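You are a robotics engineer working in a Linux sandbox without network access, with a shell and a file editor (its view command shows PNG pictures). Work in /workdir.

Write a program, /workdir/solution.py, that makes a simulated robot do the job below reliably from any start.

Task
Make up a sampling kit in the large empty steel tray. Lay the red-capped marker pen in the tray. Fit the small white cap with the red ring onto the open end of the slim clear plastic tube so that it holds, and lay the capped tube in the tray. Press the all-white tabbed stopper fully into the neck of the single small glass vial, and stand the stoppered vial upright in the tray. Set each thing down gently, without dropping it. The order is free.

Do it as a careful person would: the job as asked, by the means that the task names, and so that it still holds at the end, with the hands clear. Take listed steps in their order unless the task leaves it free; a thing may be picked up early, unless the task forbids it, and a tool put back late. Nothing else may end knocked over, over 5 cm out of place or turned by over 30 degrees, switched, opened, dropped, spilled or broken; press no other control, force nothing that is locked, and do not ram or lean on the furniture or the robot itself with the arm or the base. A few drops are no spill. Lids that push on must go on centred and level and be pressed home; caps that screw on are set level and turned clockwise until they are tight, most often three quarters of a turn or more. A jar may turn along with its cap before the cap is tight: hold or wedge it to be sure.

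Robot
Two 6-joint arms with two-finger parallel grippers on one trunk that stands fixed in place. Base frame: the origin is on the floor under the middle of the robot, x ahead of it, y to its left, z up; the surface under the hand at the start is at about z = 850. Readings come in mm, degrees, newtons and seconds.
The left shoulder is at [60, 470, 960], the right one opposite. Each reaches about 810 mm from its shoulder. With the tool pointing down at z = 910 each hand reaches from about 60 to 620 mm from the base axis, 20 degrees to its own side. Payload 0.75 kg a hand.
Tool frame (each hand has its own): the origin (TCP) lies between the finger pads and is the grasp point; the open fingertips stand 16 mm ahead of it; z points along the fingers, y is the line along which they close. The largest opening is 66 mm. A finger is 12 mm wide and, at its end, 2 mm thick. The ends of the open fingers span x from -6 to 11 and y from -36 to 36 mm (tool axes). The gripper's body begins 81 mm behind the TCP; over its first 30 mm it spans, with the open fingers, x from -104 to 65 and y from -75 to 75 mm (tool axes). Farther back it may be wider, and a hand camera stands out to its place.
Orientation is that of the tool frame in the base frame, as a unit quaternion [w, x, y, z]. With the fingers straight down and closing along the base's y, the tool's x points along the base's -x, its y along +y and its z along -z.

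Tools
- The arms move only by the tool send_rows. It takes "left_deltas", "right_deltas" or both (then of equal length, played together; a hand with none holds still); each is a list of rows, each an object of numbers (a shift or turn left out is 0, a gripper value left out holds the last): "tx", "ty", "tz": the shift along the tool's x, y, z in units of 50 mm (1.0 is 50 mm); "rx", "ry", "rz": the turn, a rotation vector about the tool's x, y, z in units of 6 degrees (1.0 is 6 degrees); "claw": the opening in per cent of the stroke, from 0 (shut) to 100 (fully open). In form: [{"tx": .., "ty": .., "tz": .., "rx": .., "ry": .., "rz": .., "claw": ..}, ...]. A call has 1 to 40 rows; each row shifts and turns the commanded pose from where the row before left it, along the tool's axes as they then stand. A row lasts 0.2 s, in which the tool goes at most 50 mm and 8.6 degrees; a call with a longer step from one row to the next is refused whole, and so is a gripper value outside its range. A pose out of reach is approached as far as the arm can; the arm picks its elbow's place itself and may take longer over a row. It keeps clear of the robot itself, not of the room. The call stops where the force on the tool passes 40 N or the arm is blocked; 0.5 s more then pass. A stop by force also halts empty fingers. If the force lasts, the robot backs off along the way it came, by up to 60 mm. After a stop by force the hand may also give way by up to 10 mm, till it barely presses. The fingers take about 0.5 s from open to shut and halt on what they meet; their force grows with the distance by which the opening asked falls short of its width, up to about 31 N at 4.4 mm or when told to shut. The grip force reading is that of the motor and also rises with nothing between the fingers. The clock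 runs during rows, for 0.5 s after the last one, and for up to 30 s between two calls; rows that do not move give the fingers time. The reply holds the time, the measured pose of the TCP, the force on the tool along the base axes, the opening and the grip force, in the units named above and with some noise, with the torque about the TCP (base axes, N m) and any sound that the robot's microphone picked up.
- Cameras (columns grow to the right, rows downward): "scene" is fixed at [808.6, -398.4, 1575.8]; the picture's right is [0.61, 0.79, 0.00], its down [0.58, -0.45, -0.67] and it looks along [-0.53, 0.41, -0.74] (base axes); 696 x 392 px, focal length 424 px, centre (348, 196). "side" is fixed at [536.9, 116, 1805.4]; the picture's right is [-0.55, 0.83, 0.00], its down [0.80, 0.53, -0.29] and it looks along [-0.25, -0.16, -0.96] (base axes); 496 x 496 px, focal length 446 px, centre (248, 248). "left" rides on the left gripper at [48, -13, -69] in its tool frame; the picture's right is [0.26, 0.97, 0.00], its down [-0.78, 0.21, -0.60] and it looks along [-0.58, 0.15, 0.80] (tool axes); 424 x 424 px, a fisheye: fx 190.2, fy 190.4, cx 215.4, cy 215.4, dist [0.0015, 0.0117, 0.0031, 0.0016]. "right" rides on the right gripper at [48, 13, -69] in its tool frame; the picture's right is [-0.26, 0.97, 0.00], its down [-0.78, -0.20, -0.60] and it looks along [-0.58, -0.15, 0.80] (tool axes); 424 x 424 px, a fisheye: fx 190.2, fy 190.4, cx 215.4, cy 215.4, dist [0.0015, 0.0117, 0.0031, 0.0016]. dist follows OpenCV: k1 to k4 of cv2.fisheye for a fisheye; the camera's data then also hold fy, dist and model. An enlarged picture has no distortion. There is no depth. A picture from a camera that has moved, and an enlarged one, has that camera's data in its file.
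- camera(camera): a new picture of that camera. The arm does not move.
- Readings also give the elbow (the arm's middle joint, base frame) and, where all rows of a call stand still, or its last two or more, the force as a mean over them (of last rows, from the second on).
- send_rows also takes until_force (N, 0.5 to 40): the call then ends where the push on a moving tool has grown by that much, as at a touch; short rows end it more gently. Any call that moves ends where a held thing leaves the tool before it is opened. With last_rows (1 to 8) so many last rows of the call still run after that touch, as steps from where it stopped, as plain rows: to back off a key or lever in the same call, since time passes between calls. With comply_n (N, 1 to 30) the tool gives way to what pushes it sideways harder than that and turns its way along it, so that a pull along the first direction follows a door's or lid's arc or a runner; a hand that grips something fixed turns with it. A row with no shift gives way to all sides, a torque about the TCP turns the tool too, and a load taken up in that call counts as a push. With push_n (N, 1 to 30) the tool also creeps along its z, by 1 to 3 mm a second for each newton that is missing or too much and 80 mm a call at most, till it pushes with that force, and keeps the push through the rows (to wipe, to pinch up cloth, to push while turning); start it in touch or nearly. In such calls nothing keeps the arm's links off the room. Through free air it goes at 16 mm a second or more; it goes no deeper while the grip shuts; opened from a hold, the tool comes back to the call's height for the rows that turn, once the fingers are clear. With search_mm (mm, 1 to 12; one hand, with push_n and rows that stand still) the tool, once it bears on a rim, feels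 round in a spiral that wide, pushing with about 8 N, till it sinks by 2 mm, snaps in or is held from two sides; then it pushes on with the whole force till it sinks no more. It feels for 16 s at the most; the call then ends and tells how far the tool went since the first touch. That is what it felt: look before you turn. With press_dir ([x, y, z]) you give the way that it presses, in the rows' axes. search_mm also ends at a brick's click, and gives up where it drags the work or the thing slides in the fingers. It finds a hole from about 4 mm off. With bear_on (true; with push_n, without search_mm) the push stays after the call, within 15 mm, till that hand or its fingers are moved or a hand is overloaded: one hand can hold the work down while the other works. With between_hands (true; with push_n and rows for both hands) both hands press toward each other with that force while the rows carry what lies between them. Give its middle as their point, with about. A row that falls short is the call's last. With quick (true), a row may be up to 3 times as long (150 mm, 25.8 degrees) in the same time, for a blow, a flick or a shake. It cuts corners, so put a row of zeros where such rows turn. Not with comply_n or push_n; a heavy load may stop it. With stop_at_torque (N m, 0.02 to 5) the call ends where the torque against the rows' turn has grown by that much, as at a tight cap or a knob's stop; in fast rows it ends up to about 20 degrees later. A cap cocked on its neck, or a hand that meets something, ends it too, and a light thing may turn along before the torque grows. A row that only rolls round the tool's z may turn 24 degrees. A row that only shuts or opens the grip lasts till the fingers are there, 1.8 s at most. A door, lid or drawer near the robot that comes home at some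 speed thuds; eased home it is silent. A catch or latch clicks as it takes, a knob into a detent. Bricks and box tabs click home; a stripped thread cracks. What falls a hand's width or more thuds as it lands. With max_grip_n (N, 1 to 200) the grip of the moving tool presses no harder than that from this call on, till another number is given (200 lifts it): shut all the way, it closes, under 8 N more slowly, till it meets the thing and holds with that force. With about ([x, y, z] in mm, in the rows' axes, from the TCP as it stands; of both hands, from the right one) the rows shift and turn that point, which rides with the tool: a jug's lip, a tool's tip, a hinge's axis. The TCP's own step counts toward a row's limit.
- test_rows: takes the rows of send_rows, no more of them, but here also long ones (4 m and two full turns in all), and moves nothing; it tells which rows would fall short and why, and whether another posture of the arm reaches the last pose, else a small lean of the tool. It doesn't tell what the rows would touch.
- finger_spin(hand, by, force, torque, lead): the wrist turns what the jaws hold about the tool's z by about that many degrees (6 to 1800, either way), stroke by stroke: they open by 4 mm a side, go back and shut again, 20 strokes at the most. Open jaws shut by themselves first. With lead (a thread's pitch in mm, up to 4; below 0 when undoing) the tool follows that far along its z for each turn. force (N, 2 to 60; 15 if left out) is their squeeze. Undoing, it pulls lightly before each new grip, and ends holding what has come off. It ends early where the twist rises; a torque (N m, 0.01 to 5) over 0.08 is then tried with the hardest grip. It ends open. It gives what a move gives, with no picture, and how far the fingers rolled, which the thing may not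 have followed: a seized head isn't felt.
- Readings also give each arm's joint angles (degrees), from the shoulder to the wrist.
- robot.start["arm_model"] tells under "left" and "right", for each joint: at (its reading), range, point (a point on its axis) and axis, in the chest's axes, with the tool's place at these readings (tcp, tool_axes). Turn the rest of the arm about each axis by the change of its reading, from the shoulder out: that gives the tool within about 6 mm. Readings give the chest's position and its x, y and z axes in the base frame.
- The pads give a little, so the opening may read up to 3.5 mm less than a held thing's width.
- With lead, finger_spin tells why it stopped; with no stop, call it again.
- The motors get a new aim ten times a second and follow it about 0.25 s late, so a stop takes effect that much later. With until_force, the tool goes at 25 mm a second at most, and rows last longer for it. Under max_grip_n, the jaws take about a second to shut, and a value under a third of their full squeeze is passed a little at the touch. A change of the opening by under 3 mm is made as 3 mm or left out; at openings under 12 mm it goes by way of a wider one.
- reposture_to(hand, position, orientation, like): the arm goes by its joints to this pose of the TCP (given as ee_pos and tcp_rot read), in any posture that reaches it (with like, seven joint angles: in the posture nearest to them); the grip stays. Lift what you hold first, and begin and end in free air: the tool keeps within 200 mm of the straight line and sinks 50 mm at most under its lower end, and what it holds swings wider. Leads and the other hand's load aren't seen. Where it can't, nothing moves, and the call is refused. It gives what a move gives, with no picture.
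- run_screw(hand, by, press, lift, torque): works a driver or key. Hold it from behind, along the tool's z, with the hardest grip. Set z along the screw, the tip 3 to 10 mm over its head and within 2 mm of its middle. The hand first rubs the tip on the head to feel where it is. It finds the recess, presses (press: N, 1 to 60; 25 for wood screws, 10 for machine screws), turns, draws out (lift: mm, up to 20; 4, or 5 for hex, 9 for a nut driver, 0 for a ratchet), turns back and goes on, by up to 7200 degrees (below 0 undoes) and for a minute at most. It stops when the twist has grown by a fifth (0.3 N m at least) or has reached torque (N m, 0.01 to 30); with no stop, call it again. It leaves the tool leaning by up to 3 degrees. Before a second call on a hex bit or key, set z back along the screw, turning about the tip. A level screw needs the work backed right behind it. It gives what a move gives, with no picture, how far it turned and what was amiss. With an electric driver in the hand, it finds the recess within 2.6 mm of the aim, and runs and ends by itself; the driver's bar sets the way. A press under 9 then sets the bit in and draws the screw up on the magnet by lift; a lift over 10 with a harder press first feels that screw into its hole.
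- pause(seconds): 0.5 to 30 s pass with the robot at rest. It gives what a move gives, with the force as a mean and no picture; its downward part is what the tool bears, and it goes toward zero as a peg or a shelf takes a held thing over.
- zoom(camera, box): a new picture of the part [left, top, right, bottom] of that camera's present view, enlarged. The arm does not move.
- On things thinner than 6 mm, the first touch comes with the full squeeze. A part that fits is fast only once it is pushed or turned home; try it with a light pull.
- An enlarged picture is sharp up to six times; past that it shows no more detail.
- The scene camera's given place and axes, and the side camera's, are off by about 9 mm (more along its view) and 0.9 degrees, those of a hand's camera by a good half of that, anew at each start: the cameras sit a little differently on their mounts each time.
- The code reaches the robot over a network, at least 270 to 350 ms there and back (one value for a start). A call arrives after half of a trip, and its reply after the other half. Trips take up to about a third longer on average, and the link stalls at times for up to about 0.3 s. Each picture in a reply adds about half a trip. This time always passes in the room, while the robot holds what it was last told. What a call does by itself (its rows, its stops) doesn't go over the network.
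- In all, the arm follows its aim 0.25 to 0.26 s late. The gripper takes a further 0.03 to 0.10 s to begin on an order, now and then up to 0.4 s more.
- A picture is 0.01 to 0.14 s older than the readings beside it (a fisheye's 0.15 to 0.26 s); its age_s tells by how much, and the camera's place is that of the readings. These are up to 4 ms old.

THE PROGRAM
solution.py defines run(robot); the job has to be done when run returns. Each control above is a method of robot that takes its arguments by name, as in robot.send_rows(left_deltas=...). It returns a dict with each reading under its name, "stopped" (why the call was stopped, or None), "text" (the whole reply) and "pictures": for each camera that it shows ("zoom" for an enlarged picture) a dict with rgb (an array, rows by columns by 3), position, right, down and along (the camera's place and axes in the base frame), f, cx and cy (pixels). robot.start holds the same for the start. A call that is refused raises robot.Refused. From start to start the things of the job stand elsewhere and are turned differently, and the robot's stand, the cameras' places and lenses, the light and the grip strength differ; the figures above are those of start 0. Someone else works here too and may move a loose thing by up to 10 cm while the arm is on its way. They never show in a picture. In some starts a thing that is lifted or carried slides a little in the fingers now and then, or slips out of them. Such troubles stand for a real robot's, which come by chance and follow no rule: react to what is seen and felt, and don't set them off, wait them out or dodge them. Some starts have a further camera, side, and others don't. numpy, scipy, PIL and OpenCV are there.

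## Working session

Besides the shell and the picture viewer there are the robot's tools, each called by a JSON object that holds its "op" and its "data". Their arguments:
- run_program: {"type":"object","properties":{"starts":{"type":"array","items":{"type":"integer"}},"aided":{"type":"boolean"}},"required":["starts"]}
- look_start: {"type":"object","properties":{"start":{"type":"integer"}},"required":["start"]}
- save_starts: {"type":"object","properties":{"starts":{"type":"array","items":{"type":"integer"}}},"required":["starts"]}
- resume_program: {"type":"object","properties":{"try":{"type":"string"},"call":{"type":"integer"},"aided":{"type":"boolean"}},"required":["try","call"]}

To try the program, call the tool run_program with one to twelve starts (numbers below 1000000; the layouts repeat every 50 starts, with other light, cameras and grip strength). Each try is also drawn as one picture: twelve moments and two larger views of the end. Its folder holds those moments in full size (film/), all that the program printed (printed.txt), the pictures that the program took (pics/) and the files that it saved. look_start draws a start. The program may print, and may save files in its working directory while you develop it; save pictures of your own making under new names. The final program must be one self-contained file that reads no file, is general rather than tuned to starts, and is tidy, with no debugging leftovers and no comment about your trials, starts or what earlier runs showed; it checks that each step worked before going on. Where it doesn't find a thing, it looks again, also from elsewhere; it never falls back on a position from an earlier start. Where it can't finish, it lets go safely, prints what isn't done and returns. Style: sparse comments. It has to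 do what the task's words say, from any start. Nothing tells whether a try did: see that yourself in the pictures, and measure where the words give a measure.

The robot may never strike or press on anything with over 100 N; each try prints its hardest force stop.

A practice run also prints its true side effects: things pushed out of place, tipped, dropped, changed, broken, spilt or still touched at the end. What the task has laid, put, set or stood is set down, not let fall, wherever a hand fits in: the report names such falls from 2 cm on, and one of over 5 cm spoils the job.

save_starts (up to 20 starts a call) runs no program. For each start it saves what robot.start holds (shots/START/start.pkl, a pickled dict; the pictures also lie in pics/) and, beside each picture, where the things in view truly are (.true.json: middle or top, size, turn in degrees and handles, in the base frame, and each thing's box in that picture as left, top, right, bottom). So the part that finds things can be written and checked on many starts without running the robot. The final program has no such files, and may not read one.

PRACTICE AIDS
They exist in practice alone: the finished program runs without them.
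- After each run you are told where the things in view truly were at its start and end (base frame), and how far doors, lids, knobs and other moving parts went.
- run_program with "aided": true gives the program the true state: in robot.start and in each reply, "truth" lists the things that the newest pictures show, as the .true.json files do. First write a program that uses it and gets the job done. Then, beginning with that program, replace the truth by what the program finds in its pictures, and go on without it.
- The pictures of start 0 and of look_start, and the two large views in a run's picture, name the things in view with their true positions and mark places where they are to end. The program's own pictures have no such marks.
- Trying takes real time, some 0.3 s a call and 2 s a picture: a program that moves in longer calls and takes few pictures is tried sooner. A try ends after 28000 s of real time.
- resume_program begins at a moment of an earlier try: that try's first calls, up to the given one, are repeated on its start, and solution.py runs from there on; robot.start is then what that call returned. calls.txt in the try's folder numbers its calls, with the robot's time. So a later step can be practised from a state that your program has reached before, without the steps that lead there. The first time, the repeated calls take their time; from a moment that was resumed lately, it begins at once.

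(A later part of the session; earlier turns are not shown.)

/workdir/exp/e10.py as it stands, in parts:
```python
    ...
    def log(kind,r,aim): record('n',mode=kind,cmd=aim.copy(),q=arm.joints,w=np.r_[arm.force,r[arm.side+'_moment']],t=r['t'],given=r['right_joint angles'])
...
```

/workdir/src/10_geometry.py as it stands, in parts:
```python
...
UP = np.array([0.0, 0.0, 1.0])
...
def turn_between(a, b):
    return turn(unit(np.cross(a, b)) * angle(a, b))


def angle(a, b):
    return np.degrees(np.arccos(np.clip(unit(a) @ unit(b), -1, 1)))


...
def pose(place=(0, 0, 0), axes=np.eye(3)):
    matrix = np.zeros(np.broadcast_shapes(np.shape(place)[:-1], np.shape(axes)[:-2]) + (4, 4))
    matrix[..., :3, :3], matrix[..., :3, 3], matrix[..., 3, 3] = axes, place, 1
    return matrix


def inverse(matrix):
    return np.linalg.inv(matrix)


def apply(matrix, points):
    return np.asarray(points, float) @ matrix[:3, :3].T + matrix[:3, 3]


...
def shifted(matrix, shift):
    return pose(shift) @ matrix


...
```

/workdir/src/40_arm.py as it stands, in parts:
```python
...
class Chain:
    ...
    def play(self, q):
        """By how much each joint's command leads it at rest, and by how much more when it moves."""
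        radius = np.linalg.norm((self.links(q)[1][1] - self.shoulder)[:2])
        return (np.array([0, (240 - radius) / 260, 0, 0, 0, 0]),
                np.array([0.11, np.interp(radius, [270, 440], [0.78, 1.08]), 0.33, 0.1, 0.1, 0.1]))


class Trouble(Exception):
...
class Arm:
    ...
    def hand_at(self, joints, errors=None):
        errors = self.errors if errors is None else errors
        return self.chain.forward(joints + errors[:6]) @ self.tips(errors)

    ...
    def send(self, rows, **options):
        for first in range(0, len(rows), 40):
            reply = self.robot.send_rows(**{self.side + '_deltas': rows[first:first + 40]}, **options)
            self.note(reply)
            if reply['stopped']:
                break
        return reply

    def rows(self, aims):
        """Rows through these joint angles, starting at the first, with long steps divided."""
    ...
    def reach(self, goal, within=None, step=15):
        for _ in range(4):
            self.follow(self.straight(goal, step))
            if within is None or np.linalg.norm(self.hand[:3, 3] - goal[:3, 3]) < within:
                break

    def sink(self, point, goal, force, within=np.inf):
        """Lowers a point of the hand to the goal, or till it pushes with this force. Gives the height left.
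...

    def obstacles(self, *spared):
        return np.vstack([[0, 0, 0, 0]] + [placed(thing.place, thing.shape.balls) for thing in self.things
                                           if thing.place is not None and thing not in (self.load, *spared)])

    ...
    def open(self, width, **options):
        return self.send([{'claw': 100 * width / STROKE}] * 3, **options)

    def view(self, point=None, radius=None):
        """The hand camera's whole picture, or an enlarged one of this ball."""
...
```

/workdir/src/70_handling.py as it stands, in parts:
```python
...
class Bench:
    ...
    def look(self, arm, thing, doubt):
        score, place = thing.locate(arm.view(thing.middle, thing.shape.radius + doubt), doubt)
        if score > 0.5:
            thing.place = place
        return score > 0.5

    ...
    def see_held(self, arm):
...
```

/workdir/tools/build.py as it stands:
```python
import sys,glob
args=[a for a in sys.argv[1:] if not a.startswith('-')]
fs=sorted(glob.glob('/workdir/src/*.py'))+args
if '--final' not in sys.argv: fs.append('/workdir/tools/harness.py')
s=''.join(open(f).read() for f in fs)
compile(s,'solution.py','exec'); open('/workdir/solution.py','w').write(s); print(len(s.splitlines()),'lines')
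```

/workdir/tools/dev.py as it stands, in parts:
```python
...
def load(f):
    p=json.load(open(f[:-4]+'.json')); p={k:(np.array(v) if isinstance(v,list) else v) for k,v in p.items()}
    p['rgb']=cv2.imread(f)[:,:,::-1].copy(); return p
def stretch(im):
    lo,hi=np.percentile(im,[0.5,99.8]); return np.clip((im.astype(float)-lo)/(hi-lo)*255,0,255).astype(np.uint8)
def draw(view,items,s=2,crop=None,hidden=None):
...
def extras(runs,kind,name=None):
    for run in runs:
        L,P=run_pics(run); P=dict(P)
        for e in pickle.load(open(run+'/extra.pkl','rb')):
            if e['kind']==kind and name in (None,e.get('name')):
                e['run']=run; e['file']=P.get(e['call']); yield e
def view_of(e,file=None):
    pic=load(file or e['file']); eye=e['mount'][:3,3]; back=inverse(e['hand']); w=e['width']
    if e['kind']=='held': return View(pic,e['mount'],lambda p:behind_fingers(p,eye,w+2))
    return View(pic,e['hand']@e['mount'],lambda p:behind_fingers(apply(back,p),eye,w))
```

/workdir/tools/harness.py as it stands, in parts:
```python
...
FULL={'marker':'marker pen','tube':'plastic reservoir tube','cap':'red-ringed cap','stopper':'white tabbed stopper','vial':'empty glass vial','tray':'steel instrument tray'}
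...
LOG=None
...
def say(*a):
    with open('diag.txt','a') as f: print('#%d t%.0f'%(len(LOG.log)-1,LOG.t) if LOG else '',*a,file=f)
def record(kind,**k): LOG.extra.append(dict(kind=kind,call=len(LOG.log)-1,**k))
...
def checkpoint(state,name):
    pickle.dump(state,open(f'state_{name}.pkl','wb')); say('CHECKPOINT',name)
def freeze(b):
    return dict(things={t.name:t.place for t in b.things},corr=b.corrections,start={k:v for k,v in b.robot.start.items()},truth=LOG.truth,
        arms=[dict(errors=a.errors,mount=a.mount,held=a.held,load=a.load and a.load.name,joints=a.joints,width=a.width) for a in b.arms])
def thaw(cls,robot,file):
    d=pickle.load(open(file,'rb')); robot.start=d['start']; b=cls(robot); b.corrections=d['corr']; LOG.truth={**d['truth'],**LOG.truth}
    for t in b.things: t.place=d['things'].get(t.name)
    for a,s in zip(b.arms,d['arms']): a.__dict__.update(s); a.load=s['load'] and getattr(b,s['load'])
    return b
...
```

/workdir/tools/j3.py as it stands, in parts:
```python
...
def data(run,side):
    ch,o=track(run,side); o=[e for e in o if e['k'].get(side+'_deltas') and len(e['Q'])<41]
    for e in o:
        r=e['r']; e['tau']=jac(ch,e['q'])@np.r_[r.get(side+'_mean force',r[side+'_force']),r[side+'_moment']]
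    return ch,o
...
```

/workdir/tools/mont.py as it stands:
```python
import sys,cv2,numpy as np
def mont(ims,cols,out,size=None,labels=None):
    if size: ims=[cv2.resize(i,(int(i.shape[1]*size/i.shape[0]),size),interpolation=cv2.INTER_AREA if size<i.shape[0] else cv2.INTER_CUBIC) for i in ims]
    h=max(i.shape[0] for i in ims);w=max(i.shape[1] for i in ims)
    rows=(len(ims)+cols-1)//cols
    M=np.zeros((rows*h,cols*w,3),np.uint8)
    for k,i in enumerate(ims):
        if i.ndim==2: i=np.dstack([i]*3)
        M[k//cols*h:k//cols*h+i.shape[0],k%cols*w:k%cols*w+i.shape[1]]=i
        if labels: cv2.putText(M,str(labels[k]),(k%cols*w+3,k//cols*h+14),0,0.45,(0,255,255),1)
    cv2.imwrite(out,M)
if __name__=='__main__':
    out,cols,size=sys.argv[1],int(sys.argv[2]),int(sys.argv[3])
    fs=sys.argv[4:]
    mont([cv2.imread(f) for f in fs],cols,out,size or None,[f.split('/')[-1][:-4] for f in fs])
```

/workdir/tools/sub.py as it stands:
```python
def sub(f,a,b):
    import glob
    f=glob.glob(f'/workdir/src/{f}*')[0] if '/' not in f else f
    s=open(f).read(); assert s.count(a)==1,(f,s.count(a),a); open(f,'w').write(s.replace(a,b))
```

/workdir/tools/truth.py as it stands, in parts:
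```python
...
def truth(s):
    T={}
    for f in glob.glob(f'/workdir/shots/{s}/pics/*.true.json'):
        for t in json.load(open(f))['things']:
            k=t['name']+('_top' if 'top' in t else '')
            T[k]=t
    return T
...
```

```bash
cd /workdir && python3 - <<'EOF'
import sys; sys.path.insert(0,'tools')
from sub import sub
sub('40','''def sink(self, point, goal, force, within=np.inf):''','''def sink(self, point, goal, force):''')
sub('40','''            drop = min(-miss[2], 1.5) * (np.linalg.norm(miss[:2]) < within or push > 2) / -slopes[1, 2]
''','''            drop = min(-miss[2], np.interp(np.linalg.norm(miss[:2]), [0.7, 1.5], [1.5, 0.4])) / -slopes[1, 2]
''')
sub('40','''0.5 * (bend - self.joints[2])''','''0.3 * (bend - self.joints[2])''')
sub('40','''0.6 * miss[:2] -''','''0.4 * miss[:2] -''')
sub('40','''self.rows([before, aim]) + [{}] * 2)''','''self.rows([before, aim]) + [{'rz': 0.25}, {'rz': -0.25}, {}, {}])''')
EOF
cat > exp/e9.py <<'EOF'


def aligned(arm,host,height):
    part=arm.hand@arm.held
    return pose(apply(host.place,height*UP),turn_between(part[:3,2],host.place[:3,2])@part[:3,:3])@inverse(arm.held)
def rel(arm,host):
    p=inverse(host.place)@arm.hand@arm.held
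    return p[:3,3].round(2),round(angle(p[:3,2],UP),1)
def show(n):
    for e in LOG.extra[n:]:
        if e['kind']=='sink': say('   ',e['miss'],'%.1f'%e['push'],e['force'].round(1),[w for w in LOG.log[e['call']][2]['text'].split('\n') if 'sound' in w or 'hear' in w])
def tru(b):
    b.robot.camera(camera='right'); say([(n,LOG.truth[FULL[n]]['centre'],LOG.truth[FULL[n]]['tilt'],LOG.truth[FULL[n]]['foot_top_z']) for n in ('stopper','vial')])
def run(robot):
    b=thaw(Bench,robot,'/workdir/runs/013_start1/state_b.pkl')
    s,v,arm=b.stopper,b.vial,b.right
    for k in range(4):
        if k: arm.reach(shifted(arm.hand,12*UP),step=3)
        v.place=pose(v.place[:3,3])
        arm.reach(aligned(arm,v,45+13)); arm.reach(aligned(arm,v,45+6),within=2)
        b.see_held(arm); b.look(arm,v,4); say(rel(arm,v))
        n=len(LOG.extra)
        left=arm.sink(arm.held[:3,3],apply(v.place,[0,0,45])+[0,0,-7],6)
        say('left %.1f'%left,rel(arm,v)); show(n)
    tru(b)
    arm.load=None; arm.open(33); tru(b)
    arm.reach(shifted(arm.hand,22*UP),step=5); tru(b)
    arm.view(apply(v.place,[0,0,30]),35)
    checkpoint(freeze(b),'c')
    arm.open(11)
    hand=pose(apply(v.place,[0,0,58]),arm.hand[:3,:3])
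    arm.reach(hand,within=1.5)
    for f in (8,14,20,26,32):
        n=len(LOG.extra)
        left=arm.sink(np.zeros(3),apply(v.place,[0,0,30]),f); say('F',f,'z %.1f'%(30+left)); show(n); tru(b)
    arm.reach(shifted(arm.hand,22*UP),step=5); arm.open(33)
    arm.view(apply(v.place,[0,0,30]),35); tru(b)
EOF
python3 tools/build.py exp/e9.py
```

```text
1110 lines
```

{"op": "resume_program", "data": {"try": "013_start1", "call": 79, "aided": true}}

```text
start 1: the program crashed; ended at 523 s after 150 calls; force stops 1, the hardest at 40 N; side effects: stopper is still touched; picture: runs/018_start1/film.png
truly, at the start (base frame, mm): marker pen middle [455.0, 56.0, 859.0], turned 164.0 degrees; steel instrument tray top [512.0, -124.0, 851.0], turned 54.0 degrees; plastic reservoir tube middle [298.0, 72.0, 859.0], turned -91.0 degrees; white tabbed stopper middle [267.0, -150.0, 860.0], turned 154.0 degrees; vial neck top [361.0, -216.0, 882.0], turned 41.0 degrees; empty glass vial middle [361.0, -216.0, 872.0], turned 41.0 degrees; red-ringed cap middle [250.0, -50.0, 864.0], turned -90.0 degrees; steel instrument tray middle [512.0, -124.0, 861.0], turned 54.0 degrees
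truly, at the end (base frame, mm): marker pen middle [455.0, 56.0, 859.0], turned 164.0 degrees; steel instrument tray top [512.0, -124.0, 851.0], turned 54.0 degrees; plastic reservoir tube middle [298.0, 72.0, 859.0], turned -91.0 degrees; white tabbed stopper middle [360.0, -219.0, 893.0], turned 152.0 degrees; vial neck top [361.0, -219.0, 882.0], turned 43.0 degrees; empty glass vial middle [361.0, -219.0, 872.0], turned 43.0 degrees; steel instrument tray middle [512.0, -124.0, 861.0], turned 54.0 degrees; red-ringed cap middle [250.0, -50.0, 864.0], turned -90.0 degrees
Traceback (most recent call last):
  File "solution.py", line 1108, in run
    try: _run(robot)
         ~~~~^^^^^^^
  File "solution.py", line 1033, in run
    left=arm.sink(np.zeros(3),apply(v.place,[0,0,30]),f); say('F',f,'z %.1f'%(30+left)); show(n); tru(b)
  File "solution.py", line 596, in sink
    raise Trouble(f'the {self.side} arm pushed too hard')
<run_path>.Trouble: the right arm pushed too hard
```

```bash
cd /workdir && cut -c1-150 runs/018_start1/diag.txt | grep -v held | sed 's/^#[0-9]* t[0-9]* *//' | head -150
```

```text
look r vial (4,) 0.79 moved [ 0.4  0.1 -0.4] err [-0.1 -2.2 -1.4] tilt 0.8/0
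(array([ 0.57,  0.54, 53.34]), np.float64(1.1))
left -0.2 (array([ 0.05, -0.24, 38.15]), np.float64(1.3))
[  0.6   -0.11 -15.14] -9.4 [-0.1  0.1  1.4] []
[  0.62  -0.03 -15.04] -5.2 [-4.2 -3.8 -0.5] []
[  0.63  -0.23 -14.94] -2.0 [-5.4 -4.9  1.7] []
[ -0.03  -0.61 -14.37] -0.3 [-5.4 -4.3  1.6] []
[  0.09  -0.71 -12.63] 0.1 [-6.1 -4.7  2.5] []
[-0.89 -0.04 -9.83] 0.4 [-9.  -8.2 -0.8] []
[-0.69 -0.69 -9.56] -2.4 [-1. -1.  3.] []
[-0.28 -1.01 -9.36] -1.2 [-1.8 -1.8  2.9] []
[ 0.4  -0.53 -7.98] 0.4 [1.2 0.7 3.7] []
[ 0.87  0.25 -5.95] 0.7 [-7.5 -5.7 -0. ] []
[-0.03 -0.06 -5.5 ] -1.7 [-2.  -0.7  2.9] []
[-0.37 -0.56 -5.25] -0.4 [-2.9 -2.2  3.5] []
[-0.64  0.31 -2.43] 1.4 [-3.6 -3.3  3.1] []
[-0.23  0.37 -0.64] -0.3 [-4.5 -3.6  2.7] []
[-0.41 -0.15  0.17] -0.5 [-8.  -6.5  1.1] []
look r vial (4,) 0.77 moved [ 0.2 -0.3 -0.1] err [-0.1 -2.5 -1.5] tilt 0.8/0
(array([-0.36,  0.37, 51.16]), np.float64(0.8))
left -0.3 (array([-0.5 ,  0.49, 37.68]), np.float64(1.0))
[  0.89  -1.15 -12.99] -9.4 [4.8 4.7 3.2] []
[  0.96  -0.94 -12.73] -5.7 [ 0.1 -0.1  2.7] []
[  1.09  -0.69 -12.53] -2.5 [-0.2  1.   2.4] []
[  0.81   0.11 -12.34] -2.1 [-5.8 -3.3  0.6] []
[  0.42   0.21 -12.13] -0.9 [-9.3 -6.8 -0.7] []
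[-0.02 -0.11 -9.86] 0.5 [-8.8 -7.   0.9] []
[-1.17 -0.48 -8.91] -1.4 [-3.1 -1.2  3. ] []
[-1.15 -0.5  -8.81] -1.1 [-3.1 -3.4  1.5] []
[-1.37 -0.65 -8.5 ] -0.1 [1.2 0.9 4.2] []
[-0.77 -0.11 -7.82] 1.0 [-7.3 -5.5  0.8] []
[ 0.2  -1.23 -7.32] 0.1 [-4.2 -2.7  2.6] []
[-0.32  0.89 -6.24] 1.7 [-2.6 -1.9  3.8] []
[-0.25  0.75 -5.21] 1.2 [-3.2 -2.6  3.7] []
[-0.59 -0.56 -3.55] 2.0 [-2.  -1.6  3.9] []
[ 0.06 -0.24 -1.21] 1.8 [-7.1 -6.5  1.2] []
[-0.04 -0.44 -0.91] -0.6 [-8.6 -6.9  1.1] []
[-0.39 -1.04 -0.66] 0.5 [-3.3 -4.1  3.8] []
[ 0.25 -0.47  0.28] 1.4 [-6.  -5.1  0.8] []
look r vial (4,) 0.79 moved [0.2 0.  1.3] err [-0.2 -2.4 -0.2] tilt 0.7/0
(array([ 0.32,  0.97, 49.08]), np.float64(0.7))
left 0.1 (array([ 0.57, -0.55, 37.91]), np.float64(1.2))
[  0.65  -0.97 -10.9 ] -9.4 [-3.  -1.7 -0.7] []
[  0.45  -0.97 -10.8 ] -4.8 [-4.7 -3.3 -0.4] []
[  0.26  -0.57 -10.9 ] -2.2 [-6.5 -4.4 -1.1] []
[  0.16  -0.57 -10.8 ] -0.5 [-4.8 -4.4  2. ] []
[ -0.78  -1.48 -10.58] 1.4 [0.8 0.5 4.7] []
[ 0.53 -0.21 -8.82] 2.6 [-7.4 -5.4  0.3] []
[ 0.34 -0.37 -7.65] 0.5 [-10.3  -8.1  -0.2] []
[-0.23 -0.64 -7.21] 0.6 [-7.7 -5.3  1.2] []
[-0.42 -0.52 -4.55] 2.1 [-6.4 -4.5  0.8] []
[-1.26 -1.28 -4.48] -0.0 [-0.2  0.3  4.6] []
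[-0.79 -0.63 -3.34] 2.3 [-1.6 -0.9  3.4] []
[-0.28  0.39 -2.69] 1.1 [-2.5 -1.9  3.2] []
[ 0.67  1.32 -0.33] 2.2 [-6.8 -4.9  1.9] []
[ 0.2   0.65 -0.39] 0.4 [-9.6 -7.8 -0.6] []
[ 0.01  0.44 -0.08] 0.4 [-7.6 -6.5  1. ] []
look r vial (4,) 0.78 moved [-0.1 -0.3  0.4] err [-0.6 -2.7  0.3] tilt 0.7/0
(array([ 0.09,  0.56, 50.33]), np.float64(0.7))
left -0.1 (array([-0.22,  0.1 , 37.89]), np.float64(1.5))
[  0.99  -0.23 -11.8 ] -9.4 [-5.6 -3.8 -0. ] []
[  0.75  -0.41 -10.99] -5.9 [-11.5  -8.8  -1.9] []
[ 0.25 -0.58 -8.43] -4.6 [-12.   -8.9  -1.6] []
[ 0.12 -0.82 -7.49] -6.5 [-9.1 -6.6 -0.2] []
[-0.53 -0.53 -6.26] -4.5 [-6.4 -4.5  1.2] []
[ 0.43  0.29 -3.69] -3.7 [-7.8 -6.8  0.7] []
[ 0.43  0.36 -1.2 ] -5.9 [-6.5 -5.   1. ] []
[-0.05  0.01  0.07] -6.1 [-6.  -4.6  1.2] []
[('stopper', [361.0, -216.0, 900.0], 2, [889.0, 910.0]), ('vial', [361.0, -216.0, 872.0], 0, [850.0, 895.0])]
[('stopper', [361.0, -217.0, 893.0], 0, [883.0, 903.0]), ('vial', [361.0, -216.0, 872.0], 0, [850.0, 895.0])]
[('stopper', [361.0, -217.0, 893.0], 0, [883.0, 903.0]), ('vial', [361.0, -216.0, 872.0], 0, [850.0, 895.0])]
CHECKPOINT c
F 8 z 45.6
[  0.04  -0.5  -27.7 ] -9.5 [-6.2 -4.6 -2. ] []
[ -0.24  -0.66 -27.72] -7.4 [-6.2 -5.4  0.5] []
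[ -0.36  -0.95 -27.29] -3.5 [-5.  -4.   1.7] []
[ -0.    -0.28 -24.28] -2.9 [-6.6 -5.3  0.9] []
[  0.15   0.18 -22.89] -6.0 [-2.5 -2.1  3.1] []
[  0.43   0.22 -21.  ] -4.8 [-3.5 -3.2  3. ] []
[  0.95   0.52 -18.22] -4.1 [-5.9 -4.6  0.6] []
[  0.65   0.55 -16.65] -5.0 [0.5 0.5 4.9] []
[  0.27   0.44 -16.25] -4.2 [-4.  -2.6  5.3] []
[ -0.06   0.07 -15.92] -2.1 [ 3.6  3.6 11.4] []
[  0.26   0.34 -15.94] 0.4 [-9.3 -7.1  6.7] []
[  0.06   0.24 -15.84] 1.7 [-4.2 -2.9 11.4] []
[ -0.47  -0.67 -15.71] 3.4 [ 4.1  2.8 16.9] []
[ -0.61  -0.69 -15.6 ] 5.9 [ 4.6  5.3 22.8] []
[('stopper', [362.0, -216.0, 893.0], 1, [883.0, 903.0]), ('vial', [362.0, -216.0, 873.0], 1, [850.0, 895.0])]
F 14 z 45.1
[ -1.2   -1.43 -16.36] -9.6 [-1.2 -0.4  2.1] []
[ -1.17  -1.55 -16.36] -6.1 [-2.4 -2.7  2. ] []
[  0.05  -0.25 -16.64] -3.1 [-7.4 -5.3  2. ] []
[ -0.68  -0.87 -16.31] -3.2 [-0.2 -0.4  4.7] []
[ -0.14  -0.36 -16.24] -0.7 [-10.8  -9.4   0.4] []
[ -0.33  -0.57 -16.03] -0.4 [-7.4 -6.1  4.2] []
[ -0.68  -1.   -15.85] 1.0 [-3.2 -2.7  8.7] []
[ -0.73  -0.97 -15.73] 2.8 [-3.9 -2.9  8.6] []
[ -0.72  -0.98 -15.63] 3.1 [ 2.8  3.  14.6] []
[ -0.53  -0.39 -15.58] 4.1 [-9.9 -6.5 11.4] []
[ -0.3   -0.16 -15.49] 6.4 [-0.2 -0.1 17.6] []
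[  0.14   0.17 -15.27] 9.2 [ 5.   4.4 23.5] []
[  0.07   0.11 -15.08] 12.2 [10.   8.6 30.1] []
[('stopper', [362.0, -216.0, 893.0], 2, [882.0, 903.0]), ('vial', [362.0, -216.0, 873.0], 2, [849.0, 896.0])]
F 20 z 45.0
[ -0.92  -1.63 -16.54] -9.6 [-7.1 -5.8  0.4] []
[ -0.73  -0.87 -16.23] -7.1 [-5.3 -3.4  3.8] []
[ -0.51  -0.64 -16.14] -4.7 [-8.3 -6.7  2.8] []
[ -0.65  -0.52 -15.97] -2.0 [-3.2 -2.2  7.4] []
[ -0.42  -0.3  -15.78] -0.4 [-9.6 -7.5  6.8] []
[ -0.52  -0.5  -15.78] 1.1 [-5.  -4.4 10.7] []
[ -0.8   -0.83 -15.62] 2.9 [ 0.3 -0.5 15.3] []
[ -0.82  -0.92 -15.43] 4.8 [ 7.7  6.6 22.8] []
[ -0.36  -0.69 -15.31] 7.5 [ 8.1  6.8 25.7] []
[  0.09  -0.16 -15.29] 10.5 [ 6.   6.2 29.3] []
[  0.2   -0.07 -15.19] 14.0 [ 8.1  6.7 32.7] []
[  0.58   0.48 -15.03] 17.1 [-1.4 -0.5 30.7] []
[('stopper', [361.0, -217.0, 893.0], 2, [883.0, 903.0]), ('vial', [361.0, -217.0, 873.0], 2, [850.0, 896.0])]
STOP stopped in row 3 (right hand): the force on the tool passed its limit at 40 N (the readings are from after the stop); the commanded pos
Traceback (most recent call last):
  File "solution.py", line 1108, in run
    try: _run(robot)
         ~~~~^^^^^^^
  File "solution.py", line 1033, in run
    left=arm.sink(np.zeros(3),apply(v.place,[0,0,30]),f); say('F',f,'z %.1f'%(30+left)); show(n); tru(b)
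  File "solution.py", line 596, in sink
    raise Trouble(f'the {self.side} arm pushed too hard')
<run_path>.Trouble: the right arm pushed too hard

end; cpu 4
```

```bash
cd /workdir/tools && python3 - <<'EOF'
from dev import *
L=pickle.load(open('../runs/018_start1/log.pkl','rb'))
keys=set()
for i,(n,k,d,_) in enumerate(L):
    new=set(d)-keys; keys|=new
    if new and i: print(i,n,{a:str(d[a])[:200] for a in new})
print(L[-1][2]['text'][:900])
print(L[-1][2]['stopped'])
for i,(n,k,d,_) in enumerate(L):
    if 'truth' in d and n=='camera' and i>70: print(i,[t for t in d['truth'] if 'stopper' in t['name'] or 'neck' in t['name']])
EOF
ls ../runs/018_start1 ../runs/018_start1/pics | head -40; tail -5 ../runs/018_start1/calls.txt | cut -c1-200
```

```text
1 send_rows {"right joints allow a turn about the tool's z of": '[200.0, -140.0]'}
3 zoom {'4.95 times; it has an f, cx and cy of its own': ''}
4 zoom {'4.25 times; it has an f, cx and cy of its own': ''}
5 send_rows {'left_mean force': '[0.03, -0.27, -0.08]', 'right_mean force': '[-0.07, 0.14, 1.38]'}
26 zoom {'4.23 times; it has an f, cx and cy of its own': ''}
51 zoom {'4.19 times; it has an f, cx and cy of its own': ''}
73 zoom {'4.22 times; it has an f, cx and cy of its own': ''}
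83 camera {'taken': ''}
88 zoom {'3.76 times; it has an f, cx and cy of its own': ''}
150 send_rows {'stopped in row 3 (right hand)': 'the force on the tool passed its limit at 40 N (the readings are from after the stop); the commanded pose is now the measured one', 'stops so far': '1, the hardest at 40 N'}
t: 522.8
left_ee_pos: [268.7, 402.0, 1080.3]
left_tcp_rot: [0.001, -0.01, 1.0, 0.001]
left_force: [0.1, -0.7, -0.4]
left_moment: [0.06, 0.0, 0.03]
left_width: 66.0
left_grip_force: 0.0
left_joint angles: [18.2, -26.3, 0.0, 111.6, -0.1, 94.7, 19.3]
left_elbow: [-16.1, 495.0, 1255.1]
right_ee_pos: [359.3, -210.3, 914.4]
right_tcp_rot: [-0.031, -0.542, 0.839, 0.021]
right_force: [-0.1, 0.6, 3.2]
right_moment: [-0.04, -0.18, 0.05]
right_width: 11.1
right_grip_force: 0.3
right_joint angles: [39.5, 14.7, 0.0, 99.2, 3.0, 69.5, -27.4]
right_elbow: [163.1, -385.1, 1234.9]
right joints allow a turn about the tool's z of: [200.0, -140.0]
chest position: [-0.1, 0.3, 959.9]
chest axes: [[1.0, 0.0, 0.0001], [0.0, 1.0, -0.0001], [-0.0001, 0.0001, 1.0]]
stops so far: 1, the hardest at 40 N
stopped in row 3 (right hand): the force on the tool passed its limit at 40 N (the readings are from after the stop
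stopped in row 3 (right hand): the force on the tool passed its limit at 40 N (the readings are from after the stop); the commanded pose is now the measured one
83 [{'name': 'white tabbed stopper', 'centre': [361.0, -216.0, 900.0], 'size': [20.0, 20.0, 20.0], 'yaw': 152.0, 'tilt': 2, 'foot_top_z': [889.0, 910.0]}, {'name': 'vial neck', 'top': [361.0, -216.0, 882.0], 'size': [14.0, 14.0], 'yaw': 41.0}]
85 [{'name': 'white tabbed stopper', 'centre': [361.0, -217.0, 893.0], 'size': [20.0, 20.0, 20.0], 'yaw': 151.0, 'tilt': 0, 'foot_top_z': [883.0, 903.0]}, {'name': 'vial neck', 'top': [361.0, -216.0, 882.0], 'size': [14.0, 14.0], 'yaw': 41.0}]
87 [{'name': 'white tabbed stopper', 'centre': [361.0, -217.0, 893.0], 'size': [20.0, 20.0, 20.0], 'yaw': 151.0, 'tilt': 0, 'foot_top_z': [883.0, 903.0]}, {'name': 'vial neck', 'top': [361.0, -216.0, 882.0], 'size': [14.0, 14.0], 'yaw': 41.0}]
108 [{'name': 'white tabbed stopper', 'centre': [362.0, -216.0, 893.0], 'size': [20.0, 20.0, 20.0], 'yaw': 152.0, 'tilt': 1, 'foot_top_z': [883.0, 903.0]}, {'name': 'vial neck', 'top': [362.0, -215.0, 882.0], 'size': [14.0, 14.0], 'yaw': 42.0}]
123 [{'name': 'white tabbed stopper', 'centre': [362.0, -216.0, 893.0], 'size': [20.0, 20.0, 20.0], 'yaw': 153.0, 'tilt': 2, 'foot_top_z': [882.0, 903.0]}, {'name': 'vial neck', 'top': [362.0, -216.0, 882.0], 'size': [14.0, 14.0], 'yaw': 42.0}]
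137 [{'name': 'white tabbed stopper', 'centre': [361.0, -217.0, 893.0], 'size': [20.0, 20.0, 20.0], 'yaw': 153.0, 'tilt': 2, 'foot_top_z': [883.0, 903.0]}, {'name': 'vial neck', 'top': [361.0, -216.0, 882.0], 'size': [14.0, 14.0], 'yaw': 43.0}]
../runs/018_start1:
calls.txt
diag.txt
extra.pkl
film
film.png
log.pkl
pics
printed.txt
solution.py
state_c.pkl

../runs/018_start1/pics:
106_zoom.json
106_zoom.png
109_zoom.json
109_zoom.png
110_zoom.json
110_zoom.png
134_zoom.json
134_zoom.png
135_zoom.json
135_zoom.png
161_zoom.json
161_zoom.png
162_zoom.json
162_zoom.png
185_zoom.json
185_zoom.png
186_zoom.json
186_zoom.png
197_right.json
197_right.png
199_right.json
199_right.png
201_right.json
201_right.png
202_zoom.json
202_zoom.png
224_right.json
225 515.8 s send_rows
226 517.7 s send_rows
227 519.6 s send_rows
228 521.5 s send_rows
229 522.8 s send_rows
```

View /workdir/runs/018_start1/pics/202_zoom.png

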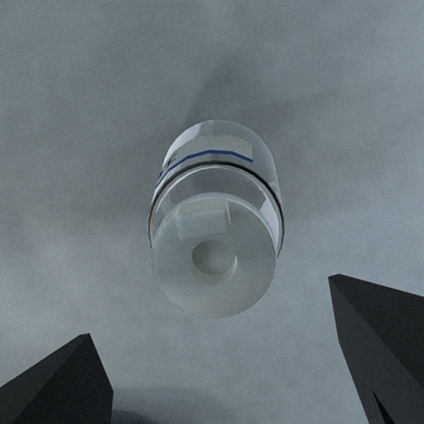

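```bash
cd /workdir && python3 - <<'EOF'
import sys; sys.path.insert(0,'tools')
s=open('src/40_arm.py').read()
a=s.index('    def sink('); b=s.index('    def obstacles(')
s=s[:a]+'''    def sink(self, point, goal, force):
        """Lowers a point of the hand to the goal, or till it pushes with this force. Gives the height left.

        The shoulder does the lowering. The joints with little friction keep the point over the goal, and each
        joint is led by as much as it would yield to the push.
        """
        aim = base = self.joints + self.chain.play(self.joints)[0]
        bend, free, last = self.joints[2], None, apply(self.hand, point)
        for _ in range(50):
            here = apply(self.hand, point)
            slopes = ((self.hand_at(self.joints + 0.1 * np.eye(6)) @ [*point, 1])[:, :3] - here) / 0.1
            yields = -np.degrees(slopes[:, 2]) / 1000 / self.chain.STIFFNESS
            lead = (aim - self.joints - sum(self.chain.play(self.joints)))[1] / yields[1]
            if here[2] < last[2] - 0.8 and (free is None or lead < free + 3):
                free = lead
            push, miss, last = max(lead - (free or 0), 0), goal - here, here
            record('sink',side=self.side,miss=miss,push=push,force=self.force,lead=lead)
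            if miss[2] > -0.3 or push > force or self.force[2] > 31:
                break
            drop = min(-miss[2], np.interp(np.linalg.norm(miss[:2]), [0.7, 1.5], [1.5, 0.6])) / -slopes[1, 2]
            change = np.array([0, drop, 0.3 * (bend - self.joints[2]), 0, 0, 0])
            change[[0, 3, 4]] = np.linalg.pinv(slopes[[0, 3, 4], :2].T) @ (
                0.4 * miss[:2] - (push < 3 and lead > -5) * drop * slopes[1, :2])
            base = base + change
            before, aim = aim, base + push * yields * [1, 0, 1, 1, 1, 1]
            if self.send(self.rows([before, aim]) + [{'rz': 0.25}, {'rz': -0.25}, {}, {}])['stopped']:
                raise Trouble(f'the {self.side} arm pushed too hard')
        left = apply(self.hand, point)[2] - goal[2]
        self.send(self.rows(np.linspace(aim, self.joints + self.chain.play(self.joints)[0], 3)))
        return left

'''+s[b:]
open('src/40_arm.py','w').write(s)
EOF
cat > exp/e11.py <<'EOF'


def show(n,last=99):
    for e in [e for e in LOG.extra[n:] if e['kind']=='sink'][-last:]:
        say('   ',e['miss'],'%.1f %.1f'%(e['push'],e['lead']),e['force'].round(1))
def tru(b,tag=''):
    b.robot.camera(camera='right'); say(tag,[(n,LOG.truth[FULL[n]]['centre'],LOG.truth[FULL[n]]['tilt'],LOG.truth[FULL[n]]['foot_top_z']) for n in ('stopper','vial')])
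def run(robot):
    b=thaw(Bench,robot,'/workdir/runs/018_start1/state_c.pkl')
    s,v,arm=b.stopper,b.vial,b.right
    v.place=pose(v.place[:3,3]); axes=arm.hand[:3,:3]; axes=turn_between(axes[:,2],-UP)@axes
    def at(z,x=0): return pose(apply(v.place,[0,0,z])+x*axes[:,0],axes)
    for f in (0,5,10,15,20,26):
        if f:
            arm.open(11); arm.reach(at(56,-1),within=1.5); n=len(LOG.extra)
            left=arm.sink(np.zeros(3),at(30,-1)[:3,3],f); say('F',f,'z %.1f'%(30+left)); show(n,4); tru(b,'pressed')
            arm.reach(at(60),step=5)
        arm.open(20); arm.reach(at(56,7),within=1.5)
        arm.sink(np.zeros(3),at(47,7)[:3,3],4); arm.open(0); w=arm.width
        arm.reach(shifted(arm.hand,7*UP),step=3); tru(b,'pulled w%.1f'%w)
        held=LOG.truth[FULL['vial']]['foot_top_z'][0]>852
        arm.sink(np.zeros(3),at(47,7)[:3,3],4); arm.open(20); arm.reach(at(60),step=5); tru(b,'back')
        if held: break
EOF
python3 tools/build.py exp/e11.py
```

```text
1096 lines
```

{"op": "resume_program", "data": {"try": "018_start1", "call": 167, "aided": true}}

```text
start 1: the program ran to its end; ended at 1029 s after 342 calls; force stops 0; side effects: none; picture: runs/019_start1/film.png
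truly, at the start (base frame, mm): marker pen middle [455.0, 56.0, 859.0], turned 164.0 degrees; steel instrument tray top [512.0, -124.0, 851.0], turned 54.0 degrees; plastic reservoir tube middle [298.0, 72.0, 859.0], turned -91.0 degrees; white tabbed stopper middle [267.0, -150.0, 860.0], turned 154.0 degrees; vial neck top [361.0, -216.0, 882.0], turned 41.0 degrees; empty glass vial middle [361.0, -216.0, 872.0], turned 41.0 degrees; red-ringed cap middle [250.0, -50.0, 864.0], turned -90.0 degrees; steel instrument tray middle [512.0, -124.0, 861.0], turned 54.0 degrees
truly, at the end (base frame, mm): marker pen middle [455.0, 56.0, 859.0], turned 164.0 degrees; steel instrument tray top [512.0, -124.0, 851.0], turned 54.0 degrees; plastic reservoir tube middle [298.0, 72.0, 859.0], turned -91.0 degrees; white tabbed stopper middle [360.0, -217.0, 893.0], turned 156.0 degrees; vial neck top [360.0, -217.0, 882.0], turned 47.0 degrees; empty glass vial middle [360.0, -217.0, 872.0], turned 47.0 degrees; steel instrument tray middle [512.0, -124.0, 861.0], turned 54.0 degrees; red-ringed cap middle [250.0, -50.0, 864.0], turned -90.0 degrees
```

```bash
cd /workdir && cut -c1-150 runs/019_start1/diag.txt | grep -v held | sed 's/^#[0-9]* t[0-9]* *//' | head -150
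```

```text
pulled w6.5 [('stopper', [361.0, -217.0, 899.0], 1, [888.0, 909.0]), ('vial', [361.0, -216.0, 872.0], 0, [850.0, 895.0])]
back [('stopper', [361.0, -216.0, 893.0], 0, [883.0, 903.0]), ('vial', [361.0, -216.0, 872.0], 0, [850.0, 895.0])]
F 5 z 45.6
[ -0.22  -0.02 -16.09] 1.2 1.3 [-4.1 -2.5  4.2]
[ -0.32  -0.12 -15.98] 3.0 3.1 [-6.4 -4.8  6.3]
[ -0.76  -0.26 -15.6 ] 4.8 4.9 [-8.8 -7.4  7.6]
[ -0.91  -0.34 -15.63] 6.4 6.5 [-7.  -5.8  9.1]
pressed [('stopper', [362.0, -215.0, 893.0], 1, [882.0, 903.0]), ('vial', [362.0, -215.0, 872.0], 1, [850.0, 895.0])]
pulled w6.5 [('stopper', [361.0, -216.0, 898.0], 1, [888.0, 909.0]), ('vial', [362.0, -215.0, 872.0], 0, [850.0, 895.0])]
back [('stopper', [361.0, -216.0, 893.0], 0, [883.0, 903.0]), ('vial', [362.0, -216.0, 872.0], 0, [850.0, 895.0])]
F 10 z 45.6
[  0.33   0.07 -15.87] 5.0 4.1 [-6.1 -5.   5.6]
[ -0.02  -0.01 -15.8 ] 6.4 5.5 [ 0.2  0.6 10.5]
[  0.04  -0.01 -15.73] 8.6 7.6 [-7.1 -5.6  8.6]
[ -0.11  -0.12 -15.59] 10.3 9.3 [-0.7 -0.1 14.5]
pressed [('stopper', [362.0, -215.0, 893.0], 0, [883.0, 903.0]), ('vial', [362.0, -215.0, 872.0], 0, [850.0, 895.0])]
pulled w6.4 [('stopper', [362.0, -216.0, 901.0], 2, [890.0, 911.0]), ('vial', [362.0, -215.0, 872.0], 0, [850.0, 895.0])]
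back [('stopper', [360.0, -216.0, 893.0], 0, [883.0, 903.0]), ('vial', [361.0, -216.0, 872.0], 0, [850.0, 895.0])]
F 15 z 45.4
[ -0.33  -0.01 -15.54] 10.6 8.9 [ 9.   7.  18.6]
[ -0.24   0.1  -15.44] 12.7 11.1 [-0.5  0.6 17.4]
[ -0.23   0.09 -15.44] 14.8 13.2 [-5.2 -4.1 16.7]
[  0.23   0.25 -15.43] 16.3 14.6 [-6.3 -4.7 17.4]
pressed [('stopper', [361.0, -215.0, 893.0], 1, [882.0, 903.0]), ('vial', [361.0, -215.0, 872.0], 1, [850.0, 895.0])]
pulled w6.4 [('stopper', [360.0, -215.0, 898.0], 0, [888.0, 908.0]), ('vial', [361.0, -215.0, 872.0], 0, [850.0, 895.0])]
back [('stopper', [361.0, -216.0, 893.0], 0, [883.0, 903.0]), ('vial', [361.0, -216.0, 872.0], 0, [850.0, 895.0])]
F 20 z 45.0
[  0.64   0.64 -15.31] 16.2 12.6 [-0.4 -1.1 19.4]
[  0.81   0.79 -15.25] 17.5 14.0 [ 1.2  0.1 23.6]
[  0.81   0.79 -15.15] 18.9 15.3 [-3.3 -2.8 25.5]
[  0.39   0.45 -15.04] 20.0 16.4 [ 4.7  3.6 32. ]
pressed [('stopper', [361.0, -216.0, 893.0], 1, [882.0, 903.0]), ('vial', [361.0, -215.0, 872.0], 1, [850.0, 895.0])]
pulled w6.4 [('stopper', [363.0, -215.0, 901.0], 1, [891.0, 911.0]), ('vial', [362.0, -215.0, 873.0], 1, [850.0, 896.0])]
back [('stopper', [361.0, -216.0, 893.0], 0, [883.0, 903.0]), ('vial', [361.0, -216.0, 872.0], 0, [850.0, 895.0])]
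F 26 z 45.1
[ -0.41  -0.06 -15.29] 20.2 17.4 [-0.6 -0.6 25.2]
[ -0.1    0.18 -15.2 ] 22.1 19.3 [-2.1 -1.2 25.8]
[  0.     0.28 -15.1 ] 24.3 21.6 [ 3.   2.4 30.9]
[ -0.07   0.28 -15.06] 26.3 23.6 [-1.5 -1.6 31.5]
pressed [('stopper', [361.0, -216.0, 892.0], 1, [882.0, 903.0]), ('vial', [361.0, -216.0, 872.0], 1, [850.0, 895.0])]
pulled w6.4 [('stopper', [361.0, -217.0, 900.0], 1, [890.0, 910.0]), ('vial', [362.0, -216.0, 872.0], 0, [850.0, 895.0])]
back [('stopper', [360.0, -217.0, 893.0], 0, [883.0, 903.0]), ('vial', [360.0, -217.0, 872.0], 0, [850.0, 895.0])]
end; cpu 1
```

```bash
cd /workdir && python3 - <<'EOF'
s=open('exp/e11.py').read()
s=s.replace("    v.place=pose(v.place[:3,3]); axes","    arm.send([{}]); arm.reach(shifted(arm.hand,12*UP),step=4)\n    v.place=pose(v.place[:3,3]); axes")
s=s.replace("for f in (0,5,10,15,20,26):","for f in (0,1):")
s=s.replace("left=arm.sink(np.zeros(3),at(30,-1)[:3,3],f); say('F',f,'z %.1f'%(30+left)); show(n,4); tru(b,'pressed')","""arm.sink(np.zeros(3),at(30,-1)[:3,3],3); r=arm.send([{}]*10,push_n=30); say(r['text'][-400:],arm.force); tru(b,'pressed')""")
open('exp/e12.py','w').write(s)
EOF
python3 tools/build.py exp/e12.py
```

```text
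1097 lines
```

{"op": "resume_program", "data": {"try": "018_start1", "call": 229, "aided": true}}

```text
start 1: the program ran to its end; ended at 681 s after 87 calls; force stops 1, the hardest at 40 N; side effects: none; picture: runs/020_start1/film.png
truly, at the start (base frame, mm): marker pen middle [455.0, 56.0, 859.0], turned 164.0 degrees; steel instrument tray top [512.0, -124.0, 851.0], turned 54.0 degrees; plastic reservoir tube middle [298.0, 72.0, 859.0], turned -91.0 degrees; white tabbed stopper middle [267.0, -150.0, 860.0], turned 154.0 degrees; vial neck top [361.0, -216.0, 882.0], turned 41.0 degrees; empty glass vial middle [361.0, -216.0, 872.0], turned 41.0 degrees; red-ringed cap middle [250.0, -50.0, 864.0], turned -90.0 degrees; steel instrument tray middle [512.0, -124.0, 861.0], turned 54.0 degrees
truly, at the end (base frame, mm): marker pen middle [455.0, 56.0, 859.0], turned 164.0 degrees; steel instrument tray top [512.0, -124.0, 851.0], turned 54.0 degrees; plastic reservoir tube middle [298.0, 72.0, 859.0], turned -91.0 degrees; white tabbed stopper middle [354.0, -231.0, 893.0], turned 154.0 degrees; vial neck top [354.0, -230.0, 882.0], turned 45.0 degrees; empty glass vial middle [354.0, -230.0, 872.0], turned 45.0 degrees; steel instrument tray middle [512.0, -124.0, 861.0], turned 54.0 degrees; red-ringed cap middle [250.0, -50.0, 864.0], turned -90.0 degrees
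```

```bash
cd /workdir && cut -c1-170 runs/020_start1/diag.txt | grep -v held | sed 's/^#[0-9]* t[0-9]* *//' | head -50
```

```text
 STOP stopped in row 3 (right hand): the force on the tool passed its limit at 40 N (the readings are from after the stop); the commanded pose is now the measured one
pulled w6.4 [('stopper', [360.0, -220.0, 901.0], 0, [891.0, 911.0]), ('vial', [360.0, -219.0, 872.0], 0, [850.0, 895.0])]
back [('stopper', [360.0, -219.0, 893.0], 0, [883.0, 903.0]), ('vial', [360.0, -219.0, 872.0], 0, [850.0, 895.0])]
.04, 25.24]
right_moment: [-0.64, 0.19, 0.14]
right_width: 11.7
right_grip_force: 0.9
right_joint angles: [39.4, 11.7, 0.0, 103.6, 5.7, 58.3, -28.9]
right_elbow: [151.8, -394.1, 1242.0]
right joints allow a turn about the tool's z of: [200.0, -140.0]
chest position: [-0.3, 0.5, 959.9]
chest axes: [[1.0, 0.0, 0.0004], [0.0, 1.0, -0.0004], [-0.0004, 0.0004, 1.0]]
stops so far: 1, the hardest at 40 N [ 7.4   8.04 25.24]
pressed [('stopper', [368.0, -203.0, 893.0], 26, [879.0, 907.0]), ('vial', [365.0, -211.0, 875.0], 26, [847.0, 902.0])]
pulled w0.0 [('stopper', [354.0, -231.0, 893.0], 0, [883.0, 903.0]), ('vial', [354.0, -230.0, 872.0], 0, [850.0, 895.0])]
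back [('stopper', [354.0, -231.0, 893.0], 0, [883.0, 903.0]), ('vial', [354.0, -230.0, 872.0], 0, [850.0, 895.0])]
end; cpu 1
```

```bash
cd /workdir
cd tools && python3 - <<'EOF'
from dev import *
ims=[]
for kind,name in (('held','stopper'),('look','stopper'),('look','vial')):
    for e in list(extras(['../runs/013_start1'],kind,name))[:2]:
        v=view_of(e); ims+= [cv2.resize(stretch(v.data['rgb'][:,:,::-1]),(424,424)),cv2.resize(draw(v,[(globals()[e['shape']],e['place'])]),(424,424),interpolation=cv2.INTER_AREA)]
cv2.imwrite('../v/a.png',np.vstack([np.hstack(ims[i:i+4]) for i in (0,4,8)]))
EOF
```

```text
(no output)
```

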